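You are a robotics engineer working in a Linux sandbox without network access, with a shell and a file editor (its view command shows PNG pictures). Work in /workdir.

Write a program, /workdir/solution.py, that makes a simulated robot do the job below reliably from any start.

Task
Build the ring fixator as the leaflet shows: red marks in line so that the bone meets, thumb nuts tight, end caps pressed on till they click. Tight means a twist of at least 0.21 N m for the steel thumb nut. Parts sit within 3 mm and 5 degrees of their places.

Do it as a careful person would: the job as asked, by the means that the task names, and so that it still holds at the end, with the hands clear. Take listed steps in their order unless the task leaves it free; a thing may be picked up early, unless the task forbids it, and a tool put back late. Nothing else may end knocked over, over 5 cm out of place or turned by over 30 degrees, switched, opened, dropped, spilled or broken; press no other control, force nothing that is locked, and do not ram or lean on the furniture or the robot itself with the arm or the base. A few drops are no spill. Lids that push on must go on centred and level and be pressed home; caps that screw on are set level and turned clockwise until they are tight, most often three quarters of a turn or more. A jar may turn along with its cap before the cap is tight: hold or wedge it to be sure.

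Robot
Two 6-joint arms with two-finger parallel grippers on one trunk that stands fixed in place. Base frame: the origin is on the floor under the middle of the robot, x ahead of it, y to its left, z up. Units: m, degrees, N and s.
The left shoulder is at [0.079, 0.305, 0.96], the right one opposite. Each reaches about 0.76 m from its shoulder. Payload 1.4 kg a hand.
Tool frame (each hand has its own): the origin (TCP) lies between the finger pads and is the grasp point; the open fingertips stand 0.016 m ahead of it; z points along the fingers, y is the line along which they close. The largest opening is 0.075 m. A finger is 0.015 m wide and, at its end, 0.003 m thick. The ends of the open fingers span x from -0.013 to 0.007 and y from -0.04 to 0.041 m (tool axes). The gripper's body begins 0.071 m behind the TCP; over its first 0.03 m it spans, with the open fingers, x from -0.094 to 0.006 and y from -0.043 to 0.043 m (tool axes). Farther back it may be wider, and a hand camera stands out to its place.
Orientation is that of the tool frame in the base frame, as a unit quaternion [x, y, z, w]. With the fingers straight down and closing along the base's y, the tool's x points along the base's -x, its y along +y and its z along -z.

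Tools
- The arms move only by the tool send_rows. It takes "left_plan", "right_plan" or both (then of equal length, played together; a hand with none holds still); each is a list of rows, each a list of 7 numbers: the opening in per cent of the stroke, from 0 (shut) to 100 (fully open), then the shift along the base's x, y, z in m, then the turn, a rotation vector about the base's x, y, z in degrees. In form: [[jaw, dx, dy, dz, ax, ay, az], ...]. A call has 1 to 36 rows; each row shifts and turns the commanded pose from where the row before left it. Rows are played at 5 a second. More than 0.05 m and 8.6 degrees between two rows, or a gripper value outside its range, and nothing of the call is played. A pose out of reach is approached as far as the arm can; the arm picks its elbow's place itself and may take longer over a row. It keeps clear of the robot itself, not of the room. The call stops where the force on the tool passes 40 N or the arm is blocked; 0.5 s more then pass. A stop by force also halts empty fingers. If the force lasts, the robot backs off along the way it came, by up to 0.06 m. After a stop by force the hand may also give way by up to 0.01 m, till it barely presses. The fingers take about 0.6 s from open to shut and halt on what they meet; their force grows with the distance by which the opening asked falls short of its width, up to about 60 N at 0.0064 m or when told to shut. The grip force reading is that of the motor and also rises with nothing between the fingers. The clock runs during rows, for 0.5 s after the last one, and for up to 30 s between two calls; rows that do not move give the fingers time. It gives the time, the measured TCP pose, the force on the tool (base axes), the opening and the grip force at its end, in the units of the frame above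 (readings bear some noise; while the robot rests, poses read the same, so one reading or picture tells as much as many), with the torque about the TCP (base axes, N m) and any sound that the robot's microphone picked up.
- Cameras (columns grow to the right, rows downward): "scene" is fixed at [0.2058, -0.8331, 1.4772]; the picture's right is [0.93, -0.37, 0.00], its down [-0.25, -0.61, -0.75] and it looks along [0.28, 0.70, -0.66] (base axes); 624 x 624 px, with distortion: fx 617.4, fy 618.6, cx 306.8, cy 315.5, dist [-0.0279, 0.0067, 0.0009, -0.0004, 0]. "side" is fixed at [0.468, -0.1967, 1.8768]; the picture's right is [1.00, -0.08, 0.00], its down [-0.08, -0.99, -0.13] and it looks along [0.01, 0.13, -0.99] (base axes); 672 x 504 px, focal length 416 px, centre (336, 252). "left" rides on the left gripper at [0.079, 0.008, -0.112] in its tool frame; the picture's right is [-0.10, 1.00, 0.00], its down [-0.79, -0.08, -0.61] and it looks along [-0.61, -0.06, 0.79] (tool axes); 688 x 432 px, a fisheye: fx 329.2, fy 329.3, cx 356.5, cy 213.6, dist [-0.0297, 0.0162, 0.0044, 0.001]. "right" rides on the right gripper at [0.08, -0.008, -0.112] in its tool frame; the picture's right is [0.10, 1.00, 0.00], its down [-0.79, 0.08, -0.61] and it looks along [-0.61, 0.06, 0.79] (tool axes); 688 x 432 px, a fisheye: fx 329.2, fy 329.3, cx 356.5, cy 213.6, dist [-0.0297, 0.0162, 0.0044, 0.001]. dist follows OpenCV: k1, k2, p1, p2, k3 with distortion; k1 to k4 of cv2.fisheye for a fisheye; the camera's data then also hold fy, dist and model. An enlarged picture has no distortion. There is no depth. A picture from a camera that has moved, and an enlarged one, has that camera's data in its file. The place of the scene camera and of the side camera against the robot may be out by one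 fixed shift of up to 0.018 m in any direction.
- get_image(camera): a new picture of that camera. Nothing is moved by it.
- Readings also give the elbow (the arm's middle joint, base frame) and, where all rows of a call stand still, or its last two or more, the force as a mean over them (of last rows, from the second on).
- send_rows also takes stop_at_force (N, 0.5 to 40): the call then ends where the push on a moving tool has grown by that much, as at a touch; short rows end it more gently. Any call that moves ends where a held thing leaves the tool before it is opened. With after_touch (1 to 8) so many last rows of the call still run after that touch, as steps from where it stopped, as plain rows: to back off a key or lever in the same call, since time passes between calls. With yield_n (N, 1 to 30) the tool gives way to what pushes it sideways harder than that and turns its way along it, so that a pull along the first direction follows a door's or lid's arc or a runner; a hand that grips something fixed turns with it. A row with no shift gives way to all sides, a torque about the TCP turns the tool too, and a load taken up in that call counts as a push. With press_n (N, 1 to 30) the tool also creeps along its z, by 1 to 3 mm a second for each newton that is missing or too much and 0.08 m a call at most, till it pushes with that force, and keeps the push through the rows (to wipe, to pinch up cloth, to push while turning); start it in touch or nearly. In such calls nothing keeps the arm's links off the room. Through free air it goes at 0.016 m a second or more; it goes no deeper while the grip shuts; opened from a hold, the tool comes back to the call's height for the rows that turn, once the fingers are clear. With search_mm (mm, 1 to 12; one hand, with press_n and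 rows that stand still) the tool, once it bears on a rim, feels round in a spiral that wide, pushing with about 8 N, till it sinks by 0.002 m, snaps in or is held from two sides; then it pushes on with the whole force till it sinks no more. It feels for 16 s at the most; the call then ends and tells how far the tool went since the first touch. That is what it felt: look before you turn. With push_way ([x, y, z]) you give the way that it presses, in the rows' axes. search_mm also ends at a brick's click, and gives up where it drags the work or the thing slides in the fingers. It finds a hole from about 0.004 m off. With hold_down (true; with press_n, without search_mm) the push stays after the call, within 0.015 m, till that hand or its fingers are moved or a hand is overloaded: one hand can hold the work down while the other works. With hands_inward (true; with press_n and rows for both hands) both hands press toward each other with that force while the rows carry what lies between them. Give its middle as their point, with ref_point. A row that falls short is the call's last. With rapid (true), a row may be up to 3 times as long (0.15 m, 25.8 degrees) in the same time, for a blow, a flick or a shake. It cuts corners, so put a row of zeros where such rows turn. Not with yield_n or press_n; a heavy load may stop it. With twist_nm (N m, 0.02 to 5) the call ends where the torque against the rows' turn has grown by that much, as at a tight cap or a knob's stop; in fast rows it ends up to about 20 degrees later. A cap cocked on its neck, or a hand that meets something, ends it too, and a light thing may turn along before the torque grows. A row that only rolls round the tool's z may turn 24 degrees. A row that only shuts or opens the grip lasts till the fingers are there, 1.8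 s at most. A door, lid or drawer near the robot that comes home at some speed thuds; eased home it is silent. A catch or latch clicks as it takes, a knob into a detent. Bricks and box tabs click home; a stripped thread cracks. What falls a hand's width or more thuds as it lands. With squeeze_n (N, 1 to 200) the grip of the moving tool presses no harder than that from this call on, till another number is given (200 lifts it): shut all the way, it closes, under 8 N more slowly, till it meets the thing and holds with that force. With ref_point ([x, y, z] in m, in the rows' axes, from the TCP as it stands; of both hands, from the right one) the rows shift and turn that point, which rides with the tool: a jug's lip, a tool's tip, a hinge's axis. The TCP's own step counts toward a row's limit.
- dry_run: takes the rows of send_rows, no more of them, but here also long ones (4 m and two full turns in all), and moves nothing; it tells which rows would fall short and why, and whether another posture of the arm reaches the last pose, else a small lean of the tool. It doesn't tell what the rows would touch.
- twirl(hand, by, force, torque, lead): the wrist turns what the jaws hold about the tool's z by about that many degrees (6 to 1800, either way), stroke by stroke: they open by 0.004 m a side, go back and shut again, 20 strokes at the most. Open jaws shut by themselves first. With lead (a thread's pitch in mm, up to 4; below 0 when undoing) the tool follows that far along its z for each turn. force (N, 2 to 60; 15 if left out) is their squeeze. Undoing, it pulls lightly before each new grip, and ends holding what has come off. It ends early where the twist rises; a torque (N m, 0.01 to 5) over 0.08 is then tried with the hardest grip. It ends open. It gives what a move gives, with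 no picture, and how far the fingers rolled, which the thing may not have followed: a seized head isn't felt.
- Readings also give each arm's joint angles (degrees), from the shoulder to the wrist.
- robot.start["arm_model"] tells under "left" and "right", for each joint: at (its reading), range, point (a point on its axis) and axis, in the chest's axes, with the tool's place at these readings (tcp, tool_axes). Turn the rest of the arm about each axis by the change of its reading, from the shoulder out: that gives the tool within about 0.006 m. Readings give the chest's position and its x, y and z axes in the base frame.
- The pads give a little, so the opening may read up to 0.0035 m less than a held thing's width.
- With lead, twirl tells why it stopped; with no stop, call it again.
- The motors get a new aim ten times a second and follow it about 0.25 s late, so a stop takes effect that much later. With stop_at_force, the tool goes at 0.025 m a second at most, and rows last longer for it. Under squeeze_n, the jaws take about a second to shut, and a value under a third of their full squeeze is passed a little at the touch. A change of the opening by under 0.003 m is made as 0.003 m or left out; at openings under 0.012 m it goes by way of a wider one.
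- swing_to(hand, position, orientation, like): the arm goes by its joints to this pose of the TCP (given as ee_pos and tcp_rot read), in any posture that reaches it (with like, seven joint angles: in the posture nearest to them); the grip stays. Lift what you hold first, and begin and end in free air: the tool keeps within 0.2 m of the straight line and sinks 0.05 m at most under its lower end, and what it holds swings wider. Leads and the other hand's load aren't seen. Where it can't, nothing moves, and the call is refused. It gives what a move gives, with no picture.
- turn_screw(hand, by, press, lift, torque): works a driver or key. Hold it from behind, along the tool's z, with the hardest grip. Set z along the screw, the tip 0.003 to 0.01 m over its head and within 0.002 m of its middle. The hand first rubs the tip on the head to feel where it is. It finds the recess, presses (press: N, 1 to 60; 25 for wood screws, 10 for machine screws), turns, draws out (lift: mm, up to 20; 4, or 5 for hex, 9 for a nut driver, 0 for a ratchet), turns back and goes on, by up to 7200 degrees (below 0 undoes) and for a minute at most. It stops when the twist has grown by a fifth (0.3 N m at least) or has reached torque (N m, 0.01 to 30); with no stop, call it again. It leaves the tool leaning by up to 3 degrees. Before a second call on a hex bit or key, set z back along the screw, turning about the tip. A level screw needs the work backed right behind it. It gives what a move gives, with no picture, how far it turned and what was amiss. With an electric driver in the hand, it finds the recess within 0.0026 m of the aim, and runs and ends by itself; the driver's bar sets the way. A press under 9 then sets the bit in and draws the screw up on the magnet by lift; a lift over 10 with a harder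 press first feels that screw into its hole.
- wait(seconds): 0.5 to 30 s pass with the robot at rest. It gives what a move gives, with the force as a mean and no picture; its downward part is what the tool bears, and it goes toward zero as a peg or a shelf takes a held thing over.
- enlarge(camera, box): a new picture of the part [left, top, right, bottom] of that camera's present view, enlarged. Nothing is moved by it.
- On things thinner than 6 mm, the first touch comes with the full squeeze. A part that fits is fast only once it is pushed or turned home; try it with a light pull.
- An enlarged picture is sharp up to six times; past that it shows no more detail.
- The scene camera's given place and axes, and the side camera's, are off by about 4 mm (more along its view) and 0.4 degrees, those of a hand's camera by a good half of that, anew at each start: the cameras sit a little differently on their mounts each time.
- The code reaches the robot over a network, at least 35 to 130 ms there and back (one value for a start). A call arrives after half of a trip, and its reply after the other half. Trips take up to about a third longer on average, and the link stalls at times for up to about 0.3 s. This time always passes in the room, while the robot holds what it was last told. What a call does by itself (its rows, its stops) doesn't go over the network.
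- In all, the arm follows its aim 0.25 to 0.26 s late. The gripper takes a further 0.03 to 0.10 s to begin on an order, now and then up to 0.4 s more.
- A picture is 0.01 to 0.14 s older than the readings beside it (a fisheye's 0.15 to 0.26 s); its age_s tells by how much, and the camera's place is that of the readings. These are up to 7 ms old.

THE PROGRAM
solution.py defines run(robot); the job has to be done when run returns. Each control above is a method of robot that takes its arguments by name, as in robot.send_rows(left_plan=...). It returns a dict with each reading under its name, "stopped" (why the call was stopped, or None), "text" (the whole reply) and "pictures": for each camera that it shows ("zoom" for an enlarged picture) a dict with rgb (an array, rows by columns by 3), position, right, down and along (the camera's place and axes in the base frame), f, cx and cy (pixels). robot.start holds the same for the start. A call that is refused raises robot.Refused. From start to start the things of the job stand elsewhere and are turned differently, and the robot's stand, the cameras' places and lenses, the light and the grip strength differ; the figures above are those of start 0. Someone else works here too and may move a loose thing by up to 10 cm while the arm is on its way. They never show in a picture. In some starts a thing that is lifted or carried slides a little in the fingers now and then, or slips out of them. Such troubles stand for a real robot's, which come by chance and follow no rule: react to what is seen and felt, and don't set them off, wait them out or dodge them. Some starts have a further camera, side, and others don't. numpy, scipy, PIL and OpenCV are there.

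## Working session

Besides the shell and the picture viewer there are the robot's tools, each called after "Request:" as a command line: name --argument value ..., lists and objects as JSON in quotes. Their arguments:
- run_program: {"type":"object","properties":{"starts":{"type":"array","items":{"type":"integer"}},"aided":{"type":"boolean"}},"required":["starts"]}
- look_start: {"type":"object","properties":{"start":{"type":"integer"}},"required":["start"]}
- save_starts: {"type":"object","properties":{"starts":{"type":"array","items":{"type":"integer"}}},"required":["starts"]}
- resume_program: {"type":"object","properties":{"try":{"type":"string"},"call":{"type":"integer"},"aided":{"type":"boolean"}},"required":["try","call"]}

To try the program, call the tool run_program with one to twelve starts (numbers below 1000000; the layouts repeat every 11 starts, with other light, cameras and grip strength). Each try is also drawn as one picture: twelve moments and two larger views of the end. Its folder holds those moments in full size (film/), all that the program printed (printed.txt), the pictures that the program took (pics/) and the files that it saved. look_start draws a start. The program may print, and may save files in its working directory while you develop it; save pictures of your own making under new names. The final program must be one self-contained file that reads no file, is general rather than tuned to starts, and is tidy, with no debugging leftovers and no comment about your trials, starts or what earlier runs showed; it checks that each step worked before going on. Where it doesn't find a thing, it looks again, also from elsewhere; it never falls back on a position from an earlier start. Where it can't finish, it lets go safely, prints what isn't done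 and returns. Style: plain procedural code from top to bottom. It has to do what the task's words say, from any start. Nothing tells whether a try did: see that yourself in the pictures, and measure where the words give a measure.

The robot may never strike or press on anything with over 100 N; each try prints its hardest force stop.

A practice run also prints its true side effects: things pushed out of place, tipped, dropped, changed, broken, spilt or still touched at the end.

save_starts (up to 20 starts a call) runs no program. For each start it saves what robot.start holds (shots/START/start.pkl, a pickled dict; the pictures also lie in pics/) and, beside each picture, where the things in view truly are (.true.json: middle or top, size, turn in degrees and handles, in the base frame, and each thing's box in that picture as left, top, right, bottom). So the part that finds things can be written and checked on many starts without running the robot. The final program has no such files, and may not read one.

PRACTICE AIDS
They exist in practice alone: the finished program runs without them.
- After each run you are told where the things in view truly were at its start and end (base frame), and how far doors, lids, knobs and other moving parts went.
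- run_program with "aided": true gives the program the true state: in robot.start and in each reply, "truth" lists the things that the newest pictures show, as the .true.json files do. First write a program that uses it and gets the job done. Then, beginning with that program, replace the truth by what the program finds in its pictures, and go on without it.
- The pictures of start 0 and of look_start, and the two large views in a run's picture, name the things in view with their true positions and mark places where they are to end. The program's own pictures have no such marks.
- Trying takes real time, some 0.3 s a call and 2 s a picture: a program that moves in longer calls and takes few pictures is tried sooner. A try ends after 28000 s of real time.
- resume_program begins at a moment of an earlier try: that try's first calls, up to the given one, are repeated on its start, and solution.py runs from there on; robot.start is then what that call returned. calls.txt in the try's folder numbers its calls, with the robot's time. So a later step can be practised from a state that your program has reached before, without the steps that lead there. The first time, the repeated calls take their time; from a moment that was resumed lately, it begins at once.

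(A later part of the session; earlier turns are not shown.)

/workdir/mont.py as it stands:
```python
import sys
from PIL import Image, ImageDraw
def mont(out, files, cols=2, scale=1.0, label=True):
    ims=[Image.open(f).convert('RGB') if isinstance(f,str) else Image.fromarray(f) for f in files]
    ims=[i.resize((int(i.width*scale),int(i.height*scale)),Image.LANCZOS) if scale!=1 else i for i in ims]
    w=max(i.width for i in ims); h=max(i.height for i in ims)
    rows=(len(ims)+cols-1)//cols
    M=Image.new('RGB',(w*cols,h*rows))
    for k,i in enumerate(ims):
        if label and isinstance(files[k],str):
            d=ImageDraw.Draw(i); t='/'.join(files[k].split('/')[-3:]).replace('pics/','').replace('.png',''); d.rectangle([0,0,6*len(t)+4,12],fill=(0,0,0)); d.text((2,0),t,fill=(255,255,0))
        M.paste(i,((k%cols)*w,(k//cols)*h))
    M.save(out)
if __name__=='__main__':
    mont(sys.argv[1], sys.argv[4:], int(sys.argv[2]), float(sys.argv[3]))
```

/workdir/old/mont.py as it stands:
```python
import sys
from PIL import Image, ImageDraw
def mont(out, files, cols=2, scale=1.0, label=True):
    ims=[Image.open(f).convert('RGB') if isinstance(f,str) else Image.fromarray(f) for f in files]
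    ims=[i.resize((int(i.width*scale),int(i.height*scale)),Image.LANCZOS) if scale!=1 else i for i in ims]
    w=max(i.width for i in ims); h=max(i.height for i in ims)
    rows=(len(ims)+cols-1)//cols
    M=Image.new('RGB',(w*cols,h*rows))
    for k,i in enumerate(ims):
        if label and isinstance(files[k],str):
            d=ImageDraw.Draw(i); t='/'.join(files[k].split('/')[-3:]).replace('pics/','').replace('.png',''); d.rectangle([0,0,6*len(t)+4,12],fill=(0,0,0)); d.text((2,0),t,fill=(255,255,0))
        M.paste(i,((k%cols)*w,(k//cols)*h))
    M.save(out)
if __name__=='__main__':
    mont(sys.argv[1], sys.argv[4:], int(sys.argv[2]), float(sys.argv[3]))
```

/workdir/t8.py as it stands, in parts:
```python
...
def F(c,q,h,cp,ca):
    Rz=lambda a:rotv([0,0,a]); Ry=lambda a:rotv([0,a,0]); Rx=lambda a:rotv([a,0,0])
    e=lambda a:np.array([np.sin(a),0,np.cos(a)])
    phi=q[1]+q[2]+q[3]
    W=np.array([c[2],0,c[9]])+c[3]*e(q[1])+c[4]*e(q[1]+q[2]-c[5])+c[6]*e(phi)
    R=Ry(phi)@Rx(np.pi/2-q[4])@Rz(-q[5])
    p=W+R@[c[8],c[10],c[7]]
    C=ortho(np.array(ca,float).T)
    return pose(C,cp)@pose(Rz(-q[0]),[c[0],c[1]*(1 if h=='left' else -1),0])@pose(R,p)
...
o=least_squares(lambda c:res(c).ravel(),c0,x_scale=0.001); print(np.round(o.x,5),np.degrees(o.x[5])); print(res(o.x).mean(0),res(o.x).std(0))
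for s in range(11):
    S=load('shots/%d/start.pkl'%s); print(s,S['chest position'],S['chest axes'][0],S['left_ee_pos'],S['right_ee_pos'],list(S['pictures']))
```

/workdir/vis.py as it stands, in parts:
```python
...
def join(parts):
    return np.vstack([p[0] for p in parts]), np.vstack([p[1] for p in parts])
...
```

View /workdir/tmp/m.png

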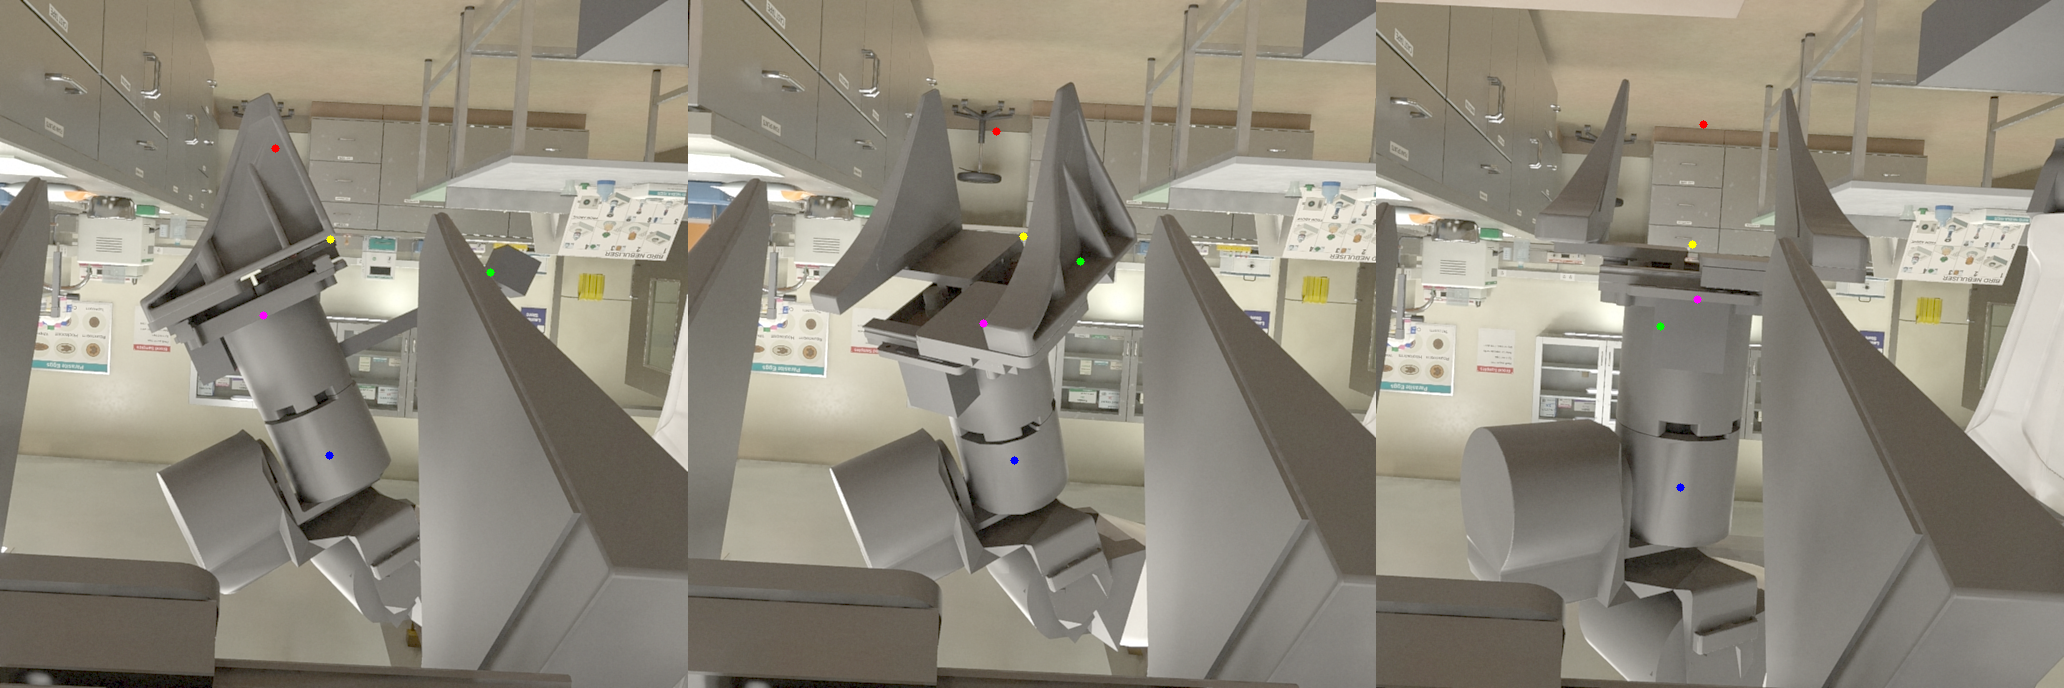

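```bash
cd /workdir && python3 - <<'E'
s=open('t8.py').read()
s=s.replace("    phi=q[1]+q[2]+q[3]\n","    phi=q[1]+q[2]+q[3]\n    if h=='right': q=np.array([-q[0],q[1],q[2],q[3],np.pi-q[4],-q[5]])\n").split('for s in range(11)')[0]
s+="print(S['arm_model']['right'])\n"
open('t8.py','w').write(s)
E
python3 t8.py
```

```text
596
[0.0599 0.3    0.0205 0.2638 0.2519 0.2382 0.0741 0.1664 0.044  0.0008 0.0001] 13.64540075050387
[-0.      0.     -0.      0.0051 -0.013  -0.0318] [0.267  0.2134 0.2483 0.0561 0.0695 0.0572]
{'at': [-35.83, 4.58, 0.0, 104.15, 70.9, 90.73, -35.71], 'range': [[-148.0, 173.0], [-88.0, 118.0], [0.0, 0.0], [2.0, 175.0], [-88.0, 88.0], [2.0, 178.0], [-118.0, 118.0]], 'point': [[0.06, -0.3, -0.0409], [0.0762, -0.3117, 0.0], [0.0762, -0.3117, 0.0], [0.0933, -0.324, 0.2632], [0.2971, -0.4711, 0.2413], [0.3295, -0.4946, 0.1676], [0.2974, -0.4719, 0.132]], 'axis': [[0.0, 0.0, 1.0], [0.5854, 0.8107, 0.0], [0.0, 0.0, 0.0], [0.5854, 0.8107, 0.0], [0.5854, 0.8107, 0.0], [-0.8107, 0.5854, -0.0066], [-0.0021, -0.0141, -0.9999]], 'slides': [False, False, False, False, False, False, False], 'tcp': [0.2531, -0.4737, 0.0011], 'tool_axes': [[-1.0, 0.0022, 0.0021], [0.0022, 0.9999, -0.0141], [-0.0021, -0.0141, -0.9999]]}
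```

```bash
mkdir -p /workdir/src && cd /workdir/src && cat > 10_geom.py <<'E'


# ---------------------------------------------------------------- geometry

def rotv(v):
    return cv2.Rodrigues(np.asarray(v, float))[0]


def logr(R):
    return Rotation.from_matrix(R).as_rotvec()


def unit(v):
    return np.asarray(v, float) / np.linalg.norm(v)


def pose(R, p):
    T = np.eye(4)
    T[:3, :3], T[:3, 3] = R, p
    return T


def upright(p, yaw=0.0):
    return pose(rotv([0, 0, yaw]), p)


def twist(x):
    return pose(rotv(x[3:]), x[:3])


def untwist(T):
    return np.r_[T[:3, 3], logr(T[:3, :3])]


def inv(T):
    return pose(T[:3, :3].T, -T[:3, :3].T @ T[:3, 3])


def apply(T, X):
    return np.asarray(X, float) @ T[:3, :3].T + T[:3, 3]


def shifted(T, d):
    return pose(T[:3, :3], T[:3, 3] + d)


def yaw_of(T):
    return np.arctan2(T[1, 0], T[0, 0])


def wrap(a):
    return (a + np.pi) % (2 * np.pi) - np.pi


def polar(r, a, z=0.0):
    return np.stack(np.broadcast_arrays(r * np.cos(a), r * np.sin(a), z), -1)


def turns(axis, a):
    """Rotation matrices about one of the three axes, for an angle or an array of angles."""
    a = np.asarray(a, float)
    R = np.zeros(a.shape + (3, 3))
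    i, j = (axis + 1) % 3, (axis + 2) % 3
    R[..., axis, axis] = 1
    R[..., i, i] = R[..., j, j] = np.cos(a)
    R[..., j, i] = np.sin(a)
    R[..., i, j] = -np.sin(a)
    return R


def grip_pose(p, heading, tilt):
    """The tool's pose with its pads' grip point at p, the fingers swung by tilt from straight down toward heading."""
    R = turns(2, heading) @ turns(1, np.pi - tilt)
    T = np.zeros(R.shape[:-2] + (4, 4))
    T[..., :3, :3], T[..., :3, 3], T[..., 3, 3] = R, p - R @ GRIP_POINT, 1
    return T
E
cat > 20_kin.py <<'E'


# ---------------------------------------------------------------- the arms
# Joints are counted alike for both arms: heading, shoulder, elbow, wrist pitch, wrist yaw, roll.

def chain(arm, q):
    """The tool's pose for the joint angles q, with a point on each joint's axis and those axes."""
    H = turns(2, q[0])
    pitches = (q[1], q[1] + q[2] - ELBOW_STRAIGHT, q[1] + q[2] + q[3])
    points = [arm['root'], arm['root'] + H[:, 0] * SHOULDER_OUT]
    for length, pitch in zip((UPPER_ARM, FOREARM, WRIST_LINK), pitches):
        points.append(points[-1] + H @ [length * np.sin(pitch), 0, length * np.cos(pitch)])
    W = H @ turns(1, pitches[2])
    R = W @ turns(0, q[4]) @ turns(2, q[5])
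    axes = [UP, H[:, 1], H[:, 1], H[:, 1], W[:, 0], R[:, 2]]
    return pose(R, points[-1] + R @ WRIST_TO_TCP), np.array(points + points[-1:]), np.array(axes)


def fk(arm, q):
    return chain(arm, q)[0]


def ik(arm, T):
    """Joint angles for one pose or an array of poses; beyond reach the elbow comes out straight."""
    R = T[..., :3, :3]
    wrist = T[..., :3, 3] - R @ WRIST_TO_TCP - arm['root']
    heading = np.arctan2(wrist[..., 1], wrist[..., 0])
    R = turns(2, -heading) @ R
    pitch = np.arctan2(R[..., 0, 2], R[..., 2, 2]) % (2 * np.pi)
    out = np.hypot(wrist[..., 0], wrist[..., 1]) - SHOULDER_OUT - WRIST_LINK * np.sin(pitch)
    up = wrist[..., 2] - WRIST_LINK * np.cos(pitch)
    bend = np.arccos(np.clip((out ** 2 + up ** 2 - UPPER_ARM ** 2 - FOREARM ** 2) / (2 * UPPER_ARM * FOREARM), -1, 1))
    shoulder = np.arctan2(out, up) - np.arctan2(FOREARM * np.sin(bend), UPPER_ARM + FOREARM * np.cos(bend))
    elbow = bend + ELBOW_STRAIGHT
    return np.stack([heading, shoulder, elbow, pitch - shoulder - elbow, -np.arcsin(np.clip(R[..., 1, 2], -1, 1)),
                     np.arctan2(R[..., 1, 0], R[..., 1, 1])], -1)


def leeway(arm, T):
    """How far (radians) the joint that is nearest to its limit stays from it at these poses."""
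    q = ik(arm, T)
    return np.minimum(q - JOINT_RANGE[0], JOINT_RANGE[1] - q).min(-1)


def gravity(arm, q):
    """A rough measure (N m) of the weight that each joint bears."""
    T, points, axes = chain(arm, q)
    masses = ((points[1] + points[2]) / 2, 1.2, 1), ((points[2] + points[3]) / 2, 0.9, 2), (points[3], 0.4, 2), \
        (points[4], 0.4, 3), (apply(T, [-0.035, 0, -0.09]), 0.7, 5)
    load = np.zeros(6)
    for p, mass, last in masses:
        d = p - points[:last + 1]
        load[:last + 1] += 9.81 * mass * (axes[:last + 1, 1] * d[:, 0] - axes[:last + 1, 0] * d[:, 1])
    return load


def true_pose(arm, read, x=None):
    """Where the tool truly is when it reads so; x holds joint offsets, joint give, the arm's footing and the camera's."""
    x = arm['errors'] if x is None else x
    q = ik(arm, read)
    footing = upright(arm['root']) @ twist(x[12:18]) @ upright(-arm['root'])
    return footing @ fk(arm, q + x[:6] + x[6:12] * gravity(arm, q))


def read_for(arm, T):
    """The reading at which the tool truly is at T."""
    read, want = T, ik(arm, T)
    for _ in range(4):
        read = fk(arm, ik(arm, read) + want - ik(arm, true_pose(arm, read)))
    return read


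def mount(arm, x=None):
    """The hand camera's pose in the tool's axes."""
    return arm['mount'] @ twist((arm['errors'] if x is None else x)[18:])


def tool(arm):
    return true_pose(arm, arm['read'])


def take_readings(job, reply):
    for hand, arm in job['arms'].items():
        arm['read'] = pose(Rotation.from_quat(reply[hand + '_tcp_rot']).as_matrix(), reply[hand + '_ee_pos'])
        arm['opening'] = reply[hand + '_opening']
        arm['force'] = np.array(reply[hand + '_force'])
        arm['torque'] = np.array(reply[hand + '_torque'])
    return reply


def new_job(robot):
    start = robot.start
    job = dict(robot=robot, arms={}, things=[], base=None)
    for hand, side in (('left', 1), ('right', -1)):
        points = np.array(start['arm_model'][hand]['point']) @ start['chest axes'] + start['chest position']
        job['arms'][hand] = dict(hand=hand, side=side, root=np.r_[points[0, :2], points[1, 2]], jaw=OPEN, held=None,
                                 errors=ERROR_MEAN.copy(), lens=start['pictures'][hand])
    take_readings(job, start)
    for arm in job['arms'].values():
        arm['aim'] = arm['read']
        arm['mount'] = inv(arm['read']) @ camera_pose(arm['lens'])
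    return job
E
cat > 30_cam.py <<'E'


# ---------------------------------------------------------------- cameras

def camera_pose(pic):
    u, _, v = np.linalg.svd(np.array([pic['right'], pic['down'], pic['along']], float).T)
    return pose(u @ v, pic['position'])


def to_pixels(pic, X):
    """X: points in the camera's axes."""
    x, y, z = X[..., 0], X[..., 1], X[..., 2]
    if pic.get('model') == 'fisheye':
        k = pic['dist']
        r = np.hypot(x, y) + 1e-12
        t = np.minimum(np.arctan2(r, z), 1.5)
        t2 = t * t
        s = t * (1 + t2 * (k[0] + t2 * (k[1] + t2 * (k[2] + t2 * k[3])))) / r
    else:
        s = 1 / np.maximum(z, 1e-3)
    return np.stack([pic['cx'] + pic['f'] * x * s, pic['cy'] + pic.get('fy', pic['f']) * y * s], -1)


def project(pic, X):
    return to_pixels(pic, apply(inv(pic['pose']), X))


def inside(pic, uv, margin=2):
    height, width = pic['rgb'].shape[:2]
    return (uv[..., 0] > margin) & (uv[..., 1] > margin) & (uv[..., 0] < width - 1 - margin) & (uv[..., 1] < height - 1 - margin)


def sample(image, uv, border=cv2.BORDER_REPLICATE):
    flat = np.asarray(uv, np.float32).reshape(-1, 1, 2)
    values = [cv2.remap(image, flat[i:i + 30000], None, cv2.INTER_LINEAR, borderMode=border) for i in range(0, len(flat), 30000)]
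    return np.concatenate(values).reshape(uv.shape[:-1] + image.shape[2:])


def gripper_blocks(opening):
    """The fingers, body, motor and camera as convex blocks: their corners in the tool's axes."""
    blocks = []
    for side in (-1, 1):
        cuts = [[[x, side * (opening / 2 + y), z] for x in (back, 0.006) for y in (0, thick)] for z, back, thick in FINGER_CUTS]
        blocks += [a + b for a, b in zip(cuts, cuts[1:])]
    wide = max(0.043, opening / 2 + 0.028)
    blocks.append([[x, y, z] for x in (-0.095, 0.008) for y in (-wide, wide) for z in (-0.058, -0.08)])
    blocks.append([polar(0.03, a, z) - [WRIST_TO_TCP[0], 0, 0] for a in np.arange(12) * np.pi / 6 for z in (-0.08, -0.21)])
    return [np.array(b) for b in blocks]


def cover(pic, blocks):
    """Marks the blocks (corners in the base frame) as parts of the picture that show nothing of use."""
    for block in blocks:
        X = apply(inv(pic['pose']), block)
        X = X[X[:, 2] > 0.01]
        if len(X) > 2:
            between = (X[:, None] + X[None]).reshape(-1, 3) / 2
            cv2.fillConvexPoly(pic['covered'], cv2.convexHull(np.clip(to_pixels(pic, between), -9000, 9000).astype(np.int32)), 1)


def prepare(job, arm, pic):
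    """Adds the camera's true pose, a smoothed copy and the part that grippers hide."""
    pic = dict(pic, read=arm['read'], tool=tool(arm))
    pic['pose'] = pic['tool'] @ mount(arm)
    pic['soft'] = cv2.GaussianBlur(np.sqrt(pic['rgb'].astype(np.float32) / 255 + 0.02), (0, 0), 0.8)
    pic['covered'] = np.zeros(pic['rgb'].shape[:2], np.uint8)
    cover(pic, [apply(pic['tool'], b) for b in gripper_blocks(arm['opening'])[:-1]])
    grow = 2 * int(pic['f'] * arm.get('doubt', 0.03)) + 1
    pic['covered'] = cv2.dilate(pic['covered'], cv2.getStructuringElement(cv2.MORPH_ELLIPSE, (grow, grow)))
    return pic


def photo(job, arm, X=None, spare=12):
    """A picture from the hand's camera: all of its view, or enlarged to the points X."""
    if X is None:
        return prepare(job, arm, job['robot'].get_image(camera=arm['hand'])['pictures'][arm['hand']])
    height, width = arm['lens']['rgb'].shape[:2]
    uv = to_pixels(arm['lens'], apply(inv(tool(arm) @ mount(arm)), X)).reshape(-1, 2)
    uv = np.clip(uv, 0, [width, height])
    half = int(np.clip(np.ptp(uv, axis=0).max() / 2 + spare, 58, height / 2))
    u, v = np.clip((uv.min(0) + uv.max(0)) / 2, half, [width - half, height - half]).astype(int).tolist()
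    reply = job['robot'].enlarge(camera=arm['hand'], box=[u - half, v - half, u + half, v + half])
    return prepare(job, arm, reply['pictures']['zoom'])
E
cd /workdir; python3 - <<'E'
from dev import *
pic,r=load('runs/007_start3/side_tip.pkl'); print({k:v for k,v in pic.items() if k!='rgb'})
pic,r=load('runs/007_start3/w_right_100.pkl'); print({k:v for k,v in pic.items() if k!='rgb'})
pic,r=load('runs/007_start3/side.pkl'); print({k:v for k,v in pic.items() if k!='rgb'})
print(r['text'])
E
cat runs/007_start3/calls.txt | head -8; cat e3.py
```

```text
{'position': array([ 0.4143, -0.2378,  1.0404]), 'right': array([-0.9959,  0.0392, -0.0816]), 'down': array([-0.0831, -0.0402,  0.9957]), 'along': array([0.0357, 0.9985, 0.0433]), 'f': 1835.5, 'cx': 244.2, 'cy': 668.1, 'age_s': 0.2}
{'position': array([ 0.2701, -0.3073,  1.0548]), 'right': array([-0.1   ,  0.9949, -0.0105]), 'down': array([0.7261, 0.0803, 0.6829]), 'along': array([ 0.6802,  0.0607, -0.7305]), 'f': 329.2, 'cx': 356.5, 'cy': 213.6, 'fy': 329.3, 'dist': array([-0.0297,  0.0162,  0.0044,  0.001 ]), 'model': 'fisheye', 'age_s': 0.189}
{'position': array([ 0.4143, -0.2377,  1.0404]), 'right': array([-0.996 ,  0.0387, -0.0815]), 'down': array([-0.0831, -0.0403,  0.9957]), 'along': array([0.0353, 0.9985, 0.0434]), 'f': 739.7, 'cx': 247.9, 'cy': 288.7, 'age_s': 0.213}
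clock: 39.1
left_ee_pos: [0.4198, 0.1698, 0.9803]
left_tcp_rot: [0.001, 0.966, 0.0, 0.257]
left_force: [-1.2, -0.3, -0.5]
left_torque: [-0.01, 0.01, -0.02]
left_opening: 0.075
left_grip_force: 0.1
left_joint angles: [22.4, 7.5, 0.0, 98.4, 46.2, 100.9, 19.6]
left_elbow: [0.1099, 0.279, 1.222]
right_ee_pos: [0.4204, -0.0997, 1.0402]
right_tcp_rot: [-0.597, 0.657, 0.309, 0.342]
right_force: [-0.7, 0.5, 0.2]
right_torque: [0.01, 0.02, 0.0]
right_opening: 0.075
right_grip_force: 0.0
right_joint angles: [14.4, 12.5, 0.0, 86.6, 54.9, 39.8, -57.7]
right_elbow: [0.1349, -0.2811, 1.2182]
right joints allow a turn about the tool's z of: [180.0, -60.0]
chest position: [-0.0, 0.0001, 0.9601]
chest axes: [[1.0, 0.0, 0.0], [0.0, 1.0, 0.0], [0.0, 0.0, 1.0]]
1 2.8 s send_rows
2 4.7 s send_rows
3 6.3 s send_rows
4 7.9 s send_rows
5 7.9 s enlarge
6 8.2 s get_image
7 10.1 s send_rows
8 10.1 s enlarge
def run(robot):
    setup(robot)
    B = np.array([t for t in robot.start['truth'] if t['name']=='fixator base'][0]['centre']); B[2]=0.80
    rng = np.random.default_rng(1)
    for h in ('right','left'):
        a = ST[h]; home = a['cmd'].copy(); sh = a['pts'][0]
        line(h, pose(home[:3,:3], home[:3,3]+[0,0,0.06]))
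        rad = np.degrees(np.arctan2(*(B-sh)[1::-1])); n=0
        while n<22:
            yaw = rad+rng.uniform(-70,70); tilt=rng.uniform(-10,45); d=rng.uniform(0.0,0.16)
            R = tool_rot(yaw,tilt)@rotv([0,0,np.radians(rng.uniform(-25,25))])
            p = B-d*np.array([np.cos(np.radians(yaw)),np.sin(np.radians(yaw)),0]); p[2]=rng.uniform(0.965,1.02)
            T=pose(R,p); q,e=ik(a,T,a['q'])
            if e>1e-4 or q[2]<np.radians(25) or (np.minimum(q-a['lim'][:,0],a['lim'][:,1]-q)<0.08).any(): continue
            C=T@a['mount']
            if C[2,3]<0.96: continue
            uv=to_pixels(a['lens'],apply(inv(C),B))
            if uv[1]<70 or abs(uv[0]-350)>150: continue
            q0=a['q']; m=int(np.ceil(np.degrees(np.abs(q-q0).max())/3.5))
            Ts=[fk(a,q0+(q-q0)*k/m) for k in range(1,m+1)]
            if min(t[2,3] for t in Ts)<0.955: continue
            play(h,Ts+[T]*2)
            zoom(h,B+[0,0,0.02],280,'k_%s_%02d'%(h,n)); n+=1
        T=P(rad,25,B+[-0.1*np.cos(np.radians(rad)),-0.1*np.sin(np.radians(rad)),0.18]); line(h,T,hold=2); q0=a['q'].copy()
        log=[]
        if h=='right':
          for j in range(6):
            for i,k in enumerate(list(range(1,9))+list(range(7,-9,-1))+list(range(-7,1))):
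                q=q0.copy(); q[j]+=np.radians(0.2*k)
                r=play(h,[fk(a,q)]*2); log.append((j,q,{k:v for k,v in r.items() if k!='pictures'}))
                if i in (7,11,15,19,23,27,31): zoom(h,B+[0,0,0.02],280,'s_%d_%02d'%(j,i))
          pickle.dump(log,open('log.pkl','wb'))
        line(h, pose(home[:3,:3], home[:3,3]+[0,0,0.06]))
    pickle.dump({k:v for k,v in robot.start.items()},open('start.pkl','wb'))
```

```bash
cd /workdir/src && cat > 00_head.py <<'E'
"""Builds the ring fixator: spacers, rings, collars, thumb nuts and end caps, in the leaflet's order."""
import cv2
import numpy as np
from scipy.optimize import least_squares
from scipy.spatial import ConvexHull
from scipy.spatial.transform import Rotation

DEG = np.pi / 180
UP = np.array([0.0, 0.0, 1.0])

# The arms' build (m, radians).
SHOULDER_OUT, UPPER_ARM, FOREARM, WRIST_LINK = 0.0203, 0.264, 0.252, 0.074
ELBOW_STRAIGHT = 13.65 * DEG
WRIST_TO_TCP = np.array([0.044, 0.0, 0.1664])
JOINT_RANGE = np.array([[-140, -85, 22, -87, -87, -117], [140, 115, 172, 87, 87, 117]]) * DEG
STROKE = OPEN = 0.075
GRIP_POINT = np.array([0.0, 0.0, 0.009])
# Cuts through a finger: z, x of its slanted edge and thickness, in the tool's axes.
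FINGER_CUTS = ((0.016, -0.007, 0.0025), (0.0, -0.0205, 0.005), (-0.012, -0.031, 0.007), (-0.024, -0.041, 0.0125),
               (-0.035, -0.05, 0.017), (-0.045, -0.067, 0.021), (-0.058, -0.095, 0.028))
# What is to be expected of the readings' errors: joint offsets, joint give per N m, the arm's footing, the camera's.
ERROR_MEAN = np.r_[np.zeros(6), np.array([0, 0.03, 0.12, 0.25, 0.25, 0.25]) * DEG, np.zeros(12)]
ERROR_SPREAD = np.r_[np.full(6, 0.04), np.array([0.01, 0.06, 0.1, 0.2, 0.4, 0.4]) * DEG,
                     np.full(3, 0.004), np.full(3, 0.005), np.full(3, 0.0025), np.full(3, 0.0045)]

# The fixator. Its own axes: origin under the middle of the base plate, the red mark toward -x.
TABLE_GUESS = 0.74
ROD_TOP, ROD_R, THREAD_Z, BASE_RING_Z, RING_T, TRAY_T = 0.173, 0.00295, 0.1395, 0.028, 0.006, 0.008
RODS = np.array([[0.06, 0, 0], [-0.03, 0.05196, 0], [-0.03, -0.05196, 0]])
# Parts in the leaflet's order. A part's origin is under its middle, a ring's under the middle of its plate.
# seat: the origin's height on the fixator; grip: height and width at which it is held; hang: how far it reaches below its origin.
PARTS = {
    'short spacer': dict(r=0.008, height=0.040, seat=0.028, grip=0.031, width=0.016, hang=0),
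    'blue ring': dict(r=0.07, height=0.006, seat=0.068, grip=0.024, width=0.022, hang=0.028),
    'long spacer': dict(r=0.008, height=0.055, seat=0.074, grip=0.046, width=0.016, hang=0),
    'gold ring': dict(r=0.07, height=0.006, seat=0.129, grip=0.028, width=0.03, hang=0.033),
    'collar': dict(r=0.0085, height=0.009, seat=0.135, grip=0.0105, width=0.017, hang=0),
    'thumb nut': dict(r=0.014, height=0.015, seat=0.144, grip=0.013, width=0.028, hang=0),
    'end cap': dict(r=0.007, height=0.016, seat=0.161, grip=0.0135, width=0.014, hang=0),
}
E
cat > 40_move.py <<'E'


# ---------------------------------------------------------------- moving

def play(job, arm, poses, **options):
    """Sends the hand through these poses (as they are to read), one to a row."""
    rows, last = [], arm['aim']
    for T in poses:
        turn = logr(T[:3, :3] @ last[:3, :3].T) / DEG
        rows.append(np.r_[np.clip(100 * arm['jaw'] / STROKE, 0, 100), T[:3, 3] - last[:3, 3], turn].tolist())
        last = T
    for i in range(0, len(rows), 36):
        reply = take_readings(job, job['robot'].send_rows(**{arm['hand'] + '_plan': rows[i:i + 36]}, **options))
        if reply['stopped']:
            arm['aim'] = arm['read']
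            return reply
    arm['aim'] = last
    return reply


def between(A, B, k):
    return pose(rotv(k * logr(B[:3, :3] @ A[:3, :3].T)) @ A[:3, :3], A[:3, 3] + k * (B[:3, 3] - A[:3, 3]))


def paced(path, step):
    """The path cut into rows of at most that length, gentler at both ends."""
    gaps = [max(np.linalg.norm(B[:3, 3] - A[:3, 3]) / step, np.linalg.norm(logr(B[:3, :3] @ A[:3, :3].T)) / (7.5 * DEG), 1e-6)
            for A, B in zip(path, path[1:])]
    along = np.r_[0, np.cumsum(gaps)]
    sizes = np.ones(1) if along[-1] < 0.5 else np.r_[0.5, np.ones(int(np.ceil(max(along[-1] - 1, 0)))), 0.5]
    marks = np.interp(np.cumsum(sizes) / sizes.sum() * along[-1], along, np.arange(len(path)))
    return [between(path[i], path[i + 1], m - i) for m in marks for i in [min(int(m), len(path) - 2)]]


def glide(job, arm, T, step=0.02, rest=1, **options):
    """Moves the tool straight to the true pose T."""
    goal = shifted(read_for(arm, T), arm['trim'])
    return play(job, arm, paced([arm['aim'], goal], step) + [goal] * rest, **options)


def settle(job, arm, T, across=0.0004, along=0.001, tries=5):
    """Trims the command until the tool rests at T, within these bounds sideways and in height."""
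    for attempt in range(tries + 1):
        off = apply(T, GRIP_POINT) - apply(tool(arm), GRIP_POINT)
        good = np.hypot(*off[:2]) < across and abs(off[2]) < along
        if good or attempt == tries:
            return good
        arm['trim'] = np.clip(arm['trim'] + off * [0.9, 0.9, 0.7 if abs(off[2]) >= along else 0], -0.012, 0.012)
        glide(job, arm, T)


def set_jaw(job, arm, width, rows=3, **options):
    arm['jaw'] = width
    return play(job, arm, [arm['aim']] * rows, **options)


def lifted(job, arm, T):
    """T raised until the hand and its load pass over the rods, and drawn in as far as the arm needs for that."""
    lowest = min(apply(T, np.vstack(gripper_blocks(OPEN) + CAMERA_BLOCKS))[:, 2].min(), T[2, 3] - arm['load_depth'])
    T = shifted(T, UP * max(0, job['table'] + ROD_TOP + 0.022 - lowest))
    inward = unit((arm['root'] - T[:3, 3]) * [1, 1, 0])
    for _ in range(20):
        if ik(arm, T)[2] > JOINT_RANGE[0, 2] + 6 * DEG:
            break
        T = shifted(T, 0.005 * inward)
    return T


def travel(job, arm, T, rest=1):
    """Takes the tool up, across and down to the true pose T."""
    high = [read_for(arm, lifted(job, arm, P)) for P in (true_pose(arm, arm['aim']), T)]
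    qa, qb = (ik(arm, P) for P in high)
    path = [arm['aim']]
    for k in np.linspace(0, 1, 25):
        P = fk(arm, np.clip(qa + k * (qb - qa), *JOINT_RANGE))
        path.append(shifted(P, UP * max(0, (1 - k) * high[0][2, 3] + k * high[1][2, 3] - P[2, 3])))
    arm['trim'] = np.zeros(3)
    goal = read_for(arm, T)
    return play(job, arm, paced(path + [goal], 0.035) + [goal] * rest)


def park(job, arm):
    heading = arm['side'] * 70 * DEG
    T = grip_pose(arm['root'] + polar(0.3, heading, 0.03), heading, 15 * DEG)
    if np.linalg.norm(tool(arm)[:3, 3] - T[:3, 3]) > 0.05:
        travel(job, arm, T, rest=0)
E
cat > 50_plan.py <<'E'


# ---------------------------------------------------------------- room for the hand

CAMERA_BLOCKS = [np.array([[0.088, y, -0.123] + rotv([0, -37 * DEG, 0]) @ [x, 0, z]
                           for x in (-0.013, 0.013) for y in (-0.021, 0.021) for z in (-0.014, 0.014)]),
                 np.array([[x, y + s * x / 10, z] for x in (-0.016, 0.088) for y, s in ((-0.006, -1), (0.006, 1)) for z in (-0.11, -0.128)])]
CELL, MAP_ORIGIN, MAP_SHAPE = 0.002, np.array([-0.25, -0.1]), (160, 101)
HEADINGS = np.arange(-150, 151, 3) * DEG
UNDERSIDES = {}


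def underside(tilt, opening):
    """A map of how high the hand's underside is over its grip point, with a margin all round; heading along the first axis."""
    key = round(tilt, 3), round(opening, 3)
    if key not in UNDERSIDES:
        cells = MAP_ORIGIN + CELL * np.indices(MAP_SHAPE).reshape(2, -1).T
        heights = np.ones(len(cells))
        for block in gripper_blocks(opening) + CAMERA_BLOCKS:
            planes = ConvexHull(apply(grip_pose(np.zeros(3), 0.0, tilt + 1e-3) @ twist([0, 0, 0, 1e-3, 0, 0]), block)).equations
            z = -(cells @ planes[:, :2].T + planes[:, 3] - 0.001) / np.where(np.abs(planes[:, 2]) < 1e-9, 1e-9, planes[:, 2])
            low, high = z[:, planes[:, 2] <= -1e-9].max(1), z[:, planes[:, 2] > -1e-9].min(1)
            heights = np.where(low <= high, np.minimum(heights, low), heights)
        heights = cv2.erode(heights.reshape(MAP_SHAPE), cv2.getStructuringElement(cv2.MORPH_ELLIPSE, (3, 3)))
        UNDERSIDES[key] = np.pad(heights[1:-1, 1:-1] - 0.002, 1, constant_values=1)
    return UNDERSIDES[key]


def disc(centre, r, top, r_in=0.0):
    """Points that cover the top of a disc or ring."""
    radii = np.linspace(r_in, r, int((r - r_in) / 0.007) + 2)
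    return np.vstack([polar(s, np.linspace(0, 2 * np.pi, int(s * 1400) + 2), top) for s in radii]) + centre


def tops(thing):
    kind, p = thing['kind'], thing['pose'][:3, 3]
    part = PARTS[kind]
    if 'ring' in kind:
        return np.vstack([disc(p, 0.071, RING_T + 0.006, 0.05), disc(p, part['width'] / 2, 0.042)])
    return disc(p, part['r'], part['height'])


def obstacles(job, but=None):
    """Points on the tops of everything that stands on the table."""
    base = job['base']
    points = [disc(p, ROD_R, ROD_TOP) for p in apply(base, RODS)] + [disc(base[:3, 3], 0.071, BASE_RING_Z + 0.006, 0.05)]
    points += [tops(thing) for thing in job['things'] if thing is not but]
    points += [disc(p, 0.075, 0, 0.045) for p in job['stands']]
    return np.vstack(points)


def lowest_grip(job, p, headings, tilt, opening, points):
    """For each heading, how low the grip point may come over the place p."""
    d = points[np.hypot(*(points - p)[:, :2].T) < 0.26] - np.r_[p[:2], 0]
    d = np.vstack([d, [0, 0, -9]])
    c, s = np.cos(headings)[:, None], np.sin(headings)[:, None]
    i = np.clip(np.rint((c * d[:, 0] + s * d[:, 1] - MAP_ORIGIN[0]) / CELL).astype(int), 0, MAP_SHAPE[0] - 1)
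    j = np.clip(np.rint((c * d[:, 1] - s * d[:, 0] - MAP_ORIGIN[1]) / CELL).astype(int), 0, MAP_SHAPE[1] - 1)
    under = underside(tilt, opening)
    return np.maximum((d[:, 2] - under[i, j]).max(1), job['table'] + TRAY_T - under[:90].min())


def reach(arm, p, headings, tilt, rise):
    """The arm's least leeway on the way from p up by rise, for each heading, its joint offsets allowed for."""
    least = np.inf
    for z in (0, rise):
        q = ik(arm, grip_pose(p + UP * z, headings, tilt))
        q = q - arm['errors'][:6] * (q[..., 2:3] > ELBOW_STRAIGHT + 1e-6)
        least = np.minimum(least, np.minimum(q - JOINT_RANGE[0], JOINT_RANGE[1] - q).min(-1))
    return least
E
cd /workdir && cat > build.py <<'E'
import glob,sys
def source(extra=(), skip=()):
    fs=[f for f in sorted(glob.glob('/workdir/src/[0-9]*.py')) if not any(s in f for s in skip)]
    return ''.join(open(f).read() for f in fs)+''.join('\n\n'+open('/workdir/'+e).read() for e in extra)
if __name__=='__main__':
    open('/workdir/solution.py','w').write(source(sys.argv[1:]))
E
cat > d.py <<'E'
import build,pickle,json,glob,time,os
exec(compile(build.source(),'all.py','exec')); open('/workdir/all.py','w').write(build.source())
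from mont import mont
from PIL import Image
np.set_printoptions(precision=4, suppress=True, linewidth=200)
def load(f): return pickle.load(open(f,'rb'))
class Fake: pass
KIND={'short spacer':'short spacer','long spacer':'long spacer','blue fixator ring':'blue ring','gold fixator ring':'gold ring','steel collar':'collar','steel thumb nut':'thumb nut','end cap':'end cap'}
def truth_things(tr):
    out=[]; base=None
    for t in tr:
        c=np.array(t['centre'])
        if t['name']=='fixator base': base=upright([c[0],c[1],t['foot_top_z'][0]],(t['yaw']+90)*DEG); continue
        if t['name'] not in KIND: continue
        k=KIND[t['name']]; z=t['foot_top_z'][0]+PARTS[k]['hang']
        out.append(dict(kind=k,pose=upright([c[0],c[1],z],(t['yaw']+90)*DEG),placed=False))
    for k in ('thumb nut','end cap'):
        L=[t for t in out if t['kind']==k]; C=[t for t in out if t['kind']=='collar']
        if len(L)==2 and len(C)==3: out.append(dict(kind=k,pose=shifted(L[1]['pose'],C[2]['pose'][:3,3]-C[1]['pose'][:3,3]),placed=False))
    return base,out
def truth_job(s):
    r=Fake(); r.start=load('shots/%d/start.pkl'%s); job=new_job(r); best=[]
    for f in glob.glob('shots/%d/pics/*.true.json'%s):
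        t=json.load(open(f))['things']
        if len(t)>len(best): best=t
    job['base'],job['things']=truth_things(best); job['table']=0.74
    job['stands']=[t['pose'][:3,3].copy() for t in job['things'] if 'ring' in t['kind']]
    return job
E
cat > t9.py <<'E'
from d import *
import sys
TILTS=np.arange(0,66,5)*DEG
for s in range(11):
    job=truth_job(s); B=job['base']; print('L',s,B[:2,3],len(job['things'])); t0=time.time()
    for kind,part in PARTS.items():
        ring='ring' in kind; op=part['width']+0.014; line=''
        for ri,rod in enumerate([np.zeros(3)] if ring else RODS):
            best=None; seat=apply(B,rod+UP*(part['seat']+part['grip'])); top=B[2,3]+ROD_TOP+part['grip']+0.012
            for th in [t for t in job['things'] if t['kind']==kind and not t['placed']]:
                obs=obstacles(job,th); p=th['pose'][:3,3]+UP*part['grip']
                for tilt in TILTS:
                    free=lowest_grip(job,p,HEADINGS,tilt,op,obs)<=p[2]
                    drop=np.maximum(lowest_grip(job,seat,HEADINGS,tilt,part['width']+0.006,obs)-seat[2],0)
                    for h,arm in job['arms'].items():
                        a=np.where(free,reach(arm,p,HEADINGS,tilt,0.04),-1); b=reach(arm,seat,HEADINGS,tilt,top-seat[2])
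                        ca=np.where(a>0,np.maximum(0,15-a/DEG)*2,1e4); cb=np.where(b>0,np.maximum(0,15-b/DEG)*2+drop*1000,1e4)
                        if ring:
                            k=int(round((yaw_of(th['pose'])-yaw_of(B))/(3*DEG))); c=np.roll(ca,-k)+cb; j=c.argmin(); i=(j+k)%len(c)
                        else: i=np.argmin(ca-a*0.1); j=np.argmin(cb-b*0.1)
                        c=ca[i]+cb[j]+abs(tilt/DEG-35)*0.1
                        if best is None or c<best[0]: best=(c,h,tilt,HEADINGS[i],HEADINGS[j],a[i],b[j],drop[j],th)
            c,h,tilt,hi,hj,a,b,dr,th=best
            line+=' | %s t%2d %4d>%4d lee %2d %2d drop %3d'%(h[0],round(tilt/DEG),round(hi/DEG),round(hj/DEG),a/DEG,b/DEG,dr*1000) if c<1e4 else ' | ---- RELAY -----------------------'
            th['placed']=True; th['pose']=B@upright(rod+UP*part['seat'])
        print('  %-12s'%kind,line)
    print('  %.1fs'%(time.time()-t0))
E
python3 t9.py
```

```text
L 0 [ 0.533 -0.1  ] 17
  short spacer  | l t60  -33>  -9 lee 38 18 drop   0 | l t60  -30> -15 lee 45 61 drop   0 | l t60  -27> -45 lee 53 51 drop   0
  blue ring     | r t40   51>  -3 lee 21 50 drop   0
  long spacer   | l t55   51> -39 lee 38 16 drop   0 | l t35   39> -39 lee 61 22 drop   0 | l t50  -36> -45 lee 57 25 drop   0
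  gold ring     | r t35  -84>   3 lee 22 43 drop   0
  collar        | r t35   21>  33 lee 63 28 drop   7 | r t40    6>  30 lee 69 60 drop   6 | r t40  -15>  30 lee 63 62 drop   6
  thumb nut     | r t35   12>  21 lee 64 29 drop   0 | r t35  -21>  30 lee 70 50 drop   0 | r t35  -21>  18 lee 53 54 drop   0
  end cap       | r t35  -60>  21 lee 66 29 drop   0 | r t35  -27>  30 lee 68 50 drop   0 | r t35  -27>  18 lee 48 54 drop   0
  4.5s
L 1 [0.433 0.2  ] 17
  short spacer  | l t60   12>   9 lee 55 35 drop   0 | l t60   21> -60 lee 55 31 drop   0 | l t60   33>  24 lee 59 34 drop   0
  blue ring     | l t35   51>  -3 lee 51 44 drop   0
  long spacer   | l t35   45> -12 lee 72 49 drop   0 | l t35   30> -42 lee 60 42 drop   0 | l t35   27> -48 lee 39 46 drop   0
  gold ring     | l t35  -75>  -3 lee 17 52 drop   0
  collar        | l t40  -39> -84 lee 67 20 drop   6 | l t40  -57>  30 lee 69 43 drop   6 | l t40  -54> -30 lee 64 41 drop   6
  thumb nut     | l t35  -66> -12 lee 62 56 drop   0 | l t35  -60> -45 lee 52 48 drop   0 | l t35  -57> -51 lee 39 52 drop   0
  end cap       | l t35  -69> -12 lee 42 56 drop   0 | l t35  -63>  24 lee 29 50 drop   0 | r t35  -54>  54 lee 44 32 drop   0
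  1.7s
L 2 [ 0.578 -0.054] 17
  short spacer  | l t60   51> -51 lee 38 19 drop   0 | l t60  -27> -54 lee 45 62 drop   0 | l t60  -18> -39 lee 53 50 drop   0
  blue ring     | l t45   33> -45 lee 38 15 drop  41
  long spacer   | l t60  -39> -36 lee 41 23 drop   0 | l t40   33> -33 lee 65 31 drop   0 | l t50  -15> -39 lee 66 23 drop   0
  gold ring     | r t35  -81>   6 lee 23 15 drop   0
  collar        | r t45   24>  24 lee 56 22 drop   7 | r t40    3>  30 lee 70 41 drop   6 | r t40  -12>  30 lee 60 58 drop   6
  thumb nut     | r t45   15>  24 lee 57 21 drop   0 | r t35  -18>  30 lee 68 27 drop   0 | r t35  -15>  21 lee 47 48 drop   0
  end cap       | r t45    6>  24 lee 60 21 drop   0 | r t35  -21>  30 lee 64 27 drop   0 | r t35  -21>  21 lee 42 48 drop   0
  1.8s
L 3 [0.533 0.   ] 17
  short spacer  | l t60  -33>  -9 lee 31 54 drop   0 | l t60  -27>   0 lee 39 54 drop   0 | l t60  -18> -15 lee 47 61 drop   0
  blue ring     | l t30   27> -45 lee 35 10 drop   0
  long spacer   | l t45   66> -30 lee 44 23 drop   0 | l t35  -39> -30 lee 58 43 drop   0 | l t35   39> -39 lee 68 20 drop   0
  gold ring     | r t35  -66>  15 lee 17 26 drop   0
  collar        | r t45   36>  30 lee 49 33 drop   7 | r t40  -45>  30 lee 61 43 drop   6 | r t40   -6>  30 lee 70 60 drop   6
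  thumb nut     | r t40   27>  30 lee 56 15 drop   0 | r t35   12>  39 lee 68 31 drop   0 | r t35  -12>  30 lee 66 50 drop   0
  end cap       | r t40   15>  30 lee 59 15 drop   0 | r t35   -9>  39 lee 71 31 drop   0 | r t35  -18>  30 lee 59 50 drop   0
  1.8s
L 4 [0.533 0.   ] 17
  short spacer  | l t60  -45>  -9 lee 29 54 drop   0 | l t60  -42>   0 lee 34 54 drop   0 | l t60  -39> -15 lee 41 61 drop   0
  blue ring     | l t35   21> -63 lee 13 20 drop  18
  long spacer   | l t45   63> -30 lee 37 23 drop   0 | l t35   57> -30 lee 50 43 drop   0 | l t35   42> -39 lee 58 20 drop   0
  gold ring     | r t35  -24>  51 lee 16 26 drop   0
  collar        | r t45  -72>  30 lee 43 33 drop   7 | r t40  -60>  30 lee 52 43 drop   6 | r t40  -45>  30 lee 60 60 drop   6
  thumb nut     | r t40   42>  30 lee 48 15 drop   0 | r t35   33>  39 lee 58 31 drop   0 | r t35  -45>  30 lee 67 50 drop   0
  end cap       | r t40  -81>  30 lee 51 15 drop   0 | r t35  -63>  39 lee 61 31 drop   0 | r t35    6>  30 lee 70 50 drop   0
  1.7s
L 5 [ 0.55  -0.004] 17
  short spacer  | l t60  -18>  -6 lee 46 46 drop   0 | l t60  -15>  -3 lee 53 57 drop   0 | l t60  -12> -18 lee 58 62 drop   0
  blue ring     | l t40   54>   0 lee 37 22 drop   0
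  long spacer   | l t50   54> -36 lee 49 27 drop   0 | l t35  -12> -30 lee 70 41 drop   0 | l t40    6> -39 lee 70 25 drop   0
  gold ring     | r t35  -60>  12 lee 33 16 drop   0
  collar        | r t45  -60>  39 lee 47 22 drop   6 | r t35   30>  39 lee 63 26 drop   7 | r t40  -30>  27 lee 69 59 drop   6
  thumb nut     | r t45   33>  27 lee 48 23 drop   0 | r t35   21>  36 lee 64 25 drop   0 | r t35  -12>  27 lee 70 48 drop   0
  end cap       | r t45   24>  27 lee 50 23 drop   0 | r t35   12>  36 lee 67 25 drop   0 | r t35  -18>  27 lee 68 48 drop   0
  1.9s
L 6 [0.483 0.25 ] 17
  short spacer  | l t60   12>   9 lee 58 43 drop   0 | l t60   45> -45 lee 60 36 drop   0 | l t60   12>  30 lee 47 37 drop   0
  blue ring     | l t35   84>   3 lee 38 54 drop   0
  long spacer   | l t35   33>  -6 lee 62 45 drop   0 | l t35   30> -15 lee 41 49 drop   0 | l t40   27> -45 lee 21 50 drop   0
  gold ring     | l t35 -102> -15 lee 15 53 drop   0
  collar        | l t35  -48>   3 lee 65 53 drop   7 | l t40  -48> -30 lee 52 50 drop   6 | l t40  -45> -30 lee 22 49 drop   6
  thumb nut     | l t35  -54>  -6 lee 59 53 drop   0 | l t35  -51>  21 lee 34 55 drop   0 | l t45  -51> -54 lee 27 54 drop   0
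  end cap       | l t35  -57>  -6 lee 50 53 drop   0 | l t35  -57>  15 lee 21 56 drop   0 | r t45  -42>  51 lee 48 15 drop   0
  1.9s
L 7 [ 0.483 -0.05 ] 17
  short spacer  | l t60  -30> -51 lee 40 62 drop   0 | l t60  -24>  -6 lee 49 51 drop   0 | l t60  -21> -69 lee 55 61 drop   0
  blue ring     | l t30   21> -63 lee 50 16 drop   0
  long spacer   | l t40   51> -36 lee 54 15 drop   0 | l t35   33> -36 lee 66 45 drop   0 | l t35    3> -45 lee 67 22 drop   0
  gold ring     | r t35  -72>  15 lee 29 47 drop   0
  collar        | r t40  -51>  84 lee 59 16 drop   6 | r t40   12>  30 lee 69 61 drop   6 | r t40   -9>  30 lee 63 57 drop   6
  thumb nut     | r t35  -48>  27 lee 67 42 drop   0 | r t35  -15>  39 lee 67 52 drop   0 | r t35  -15>  27 lee 48 56 drop   0
  end cap       | r t35  -12>  27 lee 71 42 drop   0 | r t35  -21>  39 lee 60 52 drop   0 | r t35  -18>  27 lee 38 56 drop   0
  1.9s
L 8 [0.533 0.1  ] 17
  short spacer  | l t60   -6>   3 lee 52 61 drop   0 | l t60   -3> -54 lee 57 47 drop   0 | l t60   -3> -57 lee 61 54 drop   0
  blue ring     | l t35   51>  -3 lee 49 44 drop   0
  long spacer   | l t35   48> -21 lee 68 17 drop   0 | l t35   18> -18 lee 66 47 drop   0 | l t35   15> -30 lee 44 43 drop   0
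  gold ring     | r t45  -39>  36 lee 20 23 drop   0
  collar        | l t50  -54> -21 lee 27 62 drop   7 | r t45  -33>  45 lee 56 18 drop   7 | r t40   24>  30 lee 69 44 drop   6
  thumb nut     | r t50  -48>  36 lee 42  3 drop   0 | r t45   42>  45 lee 52 17 drop   0 | r t35   21>  39 lee 70 32 drop   0
  end cap       | r t55  -57>  36 lee 36 26 drop   0 | r t45   39>  45 lee 50 17 drop   0 | r t35   21>  39 lee 68 32 drop   0
  1.8s
L 9 [0.533 0.   ] 17
  short spacer  | l t60  -24>  -9 lee 39 54 drop   0 | l t60  -21>   0 lee 47 54 drop   0 | l t60  -15> -15 lee 55 61 drop   0
  blue ring     | l t35   51>  -3 lee 37 21 drop   0
  long spacer   | l t45   57> -30 lee 49 23 drop   0 | l t35   42> -30 lee 65 43 drop   0 | l t35    6> -39 lee 70 20 drop   0
  gold ring     | r t35  -75>   0 lee 18 16 drop   0
  collar        | r t45   30>  30 lee 54 33 drop   7 | r t40  -33>  30 lee 67 43 drop   6 | r t40   -6>  30 lee 64 60 drop   6
  thumb nut     | r t40  -51>  30 lee 60 15 drop   0 | r t35  -15>  39 lee 69 31 drop   0 | r t35  -12>  30 lee 53 50 drop   0
  end cap       | r t40  -51>  30 lee 65 15 drop   0 | r t35  -18>  39 lee 66 31 drop   0 | r t35  -15>  30 lee 45 50 drop   0
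  1.8s
L 10 [0.533 0.2  ] 17
  short spacer  | l t60   12>   9 lee 50 56 drop   0 | l t60    6>  33 lee 51 43 drop   0 | l t60   42> -54 lee 54 47 drop   0
  blue ring     | l t35   18>  -3 lee 44 50 drop   0
  long spacer   | l t35    3> -12 lee 65 34 drop   0 | l t35   33>  -6 lee 72 49 drop   0 | l t35   30> -18 lee 55 47 drop   0
  gold ring     | l t35  -96> -18 lee 20 49 drop   0
  collar        | l t35  -48>   3 lee 34 42 drop   7 | l t40  -45> -30 lee 26 60 drop   6 | r t45   18>  30 lee 69 15 drop   6
  thumb nut     | l t40  -51> -12 lee 18 53 drop   0 | l t50  -48>  27 lee 25 55 drop   0 | r t45   30>  45 lee 69 20 drop   0
  end cap       | l t55  -54>   3 lee 28 71 drop   0 | ---- RELAY ----------------------- | r t45   27>  45 lee 69 19 drop   0
  1.8s
```

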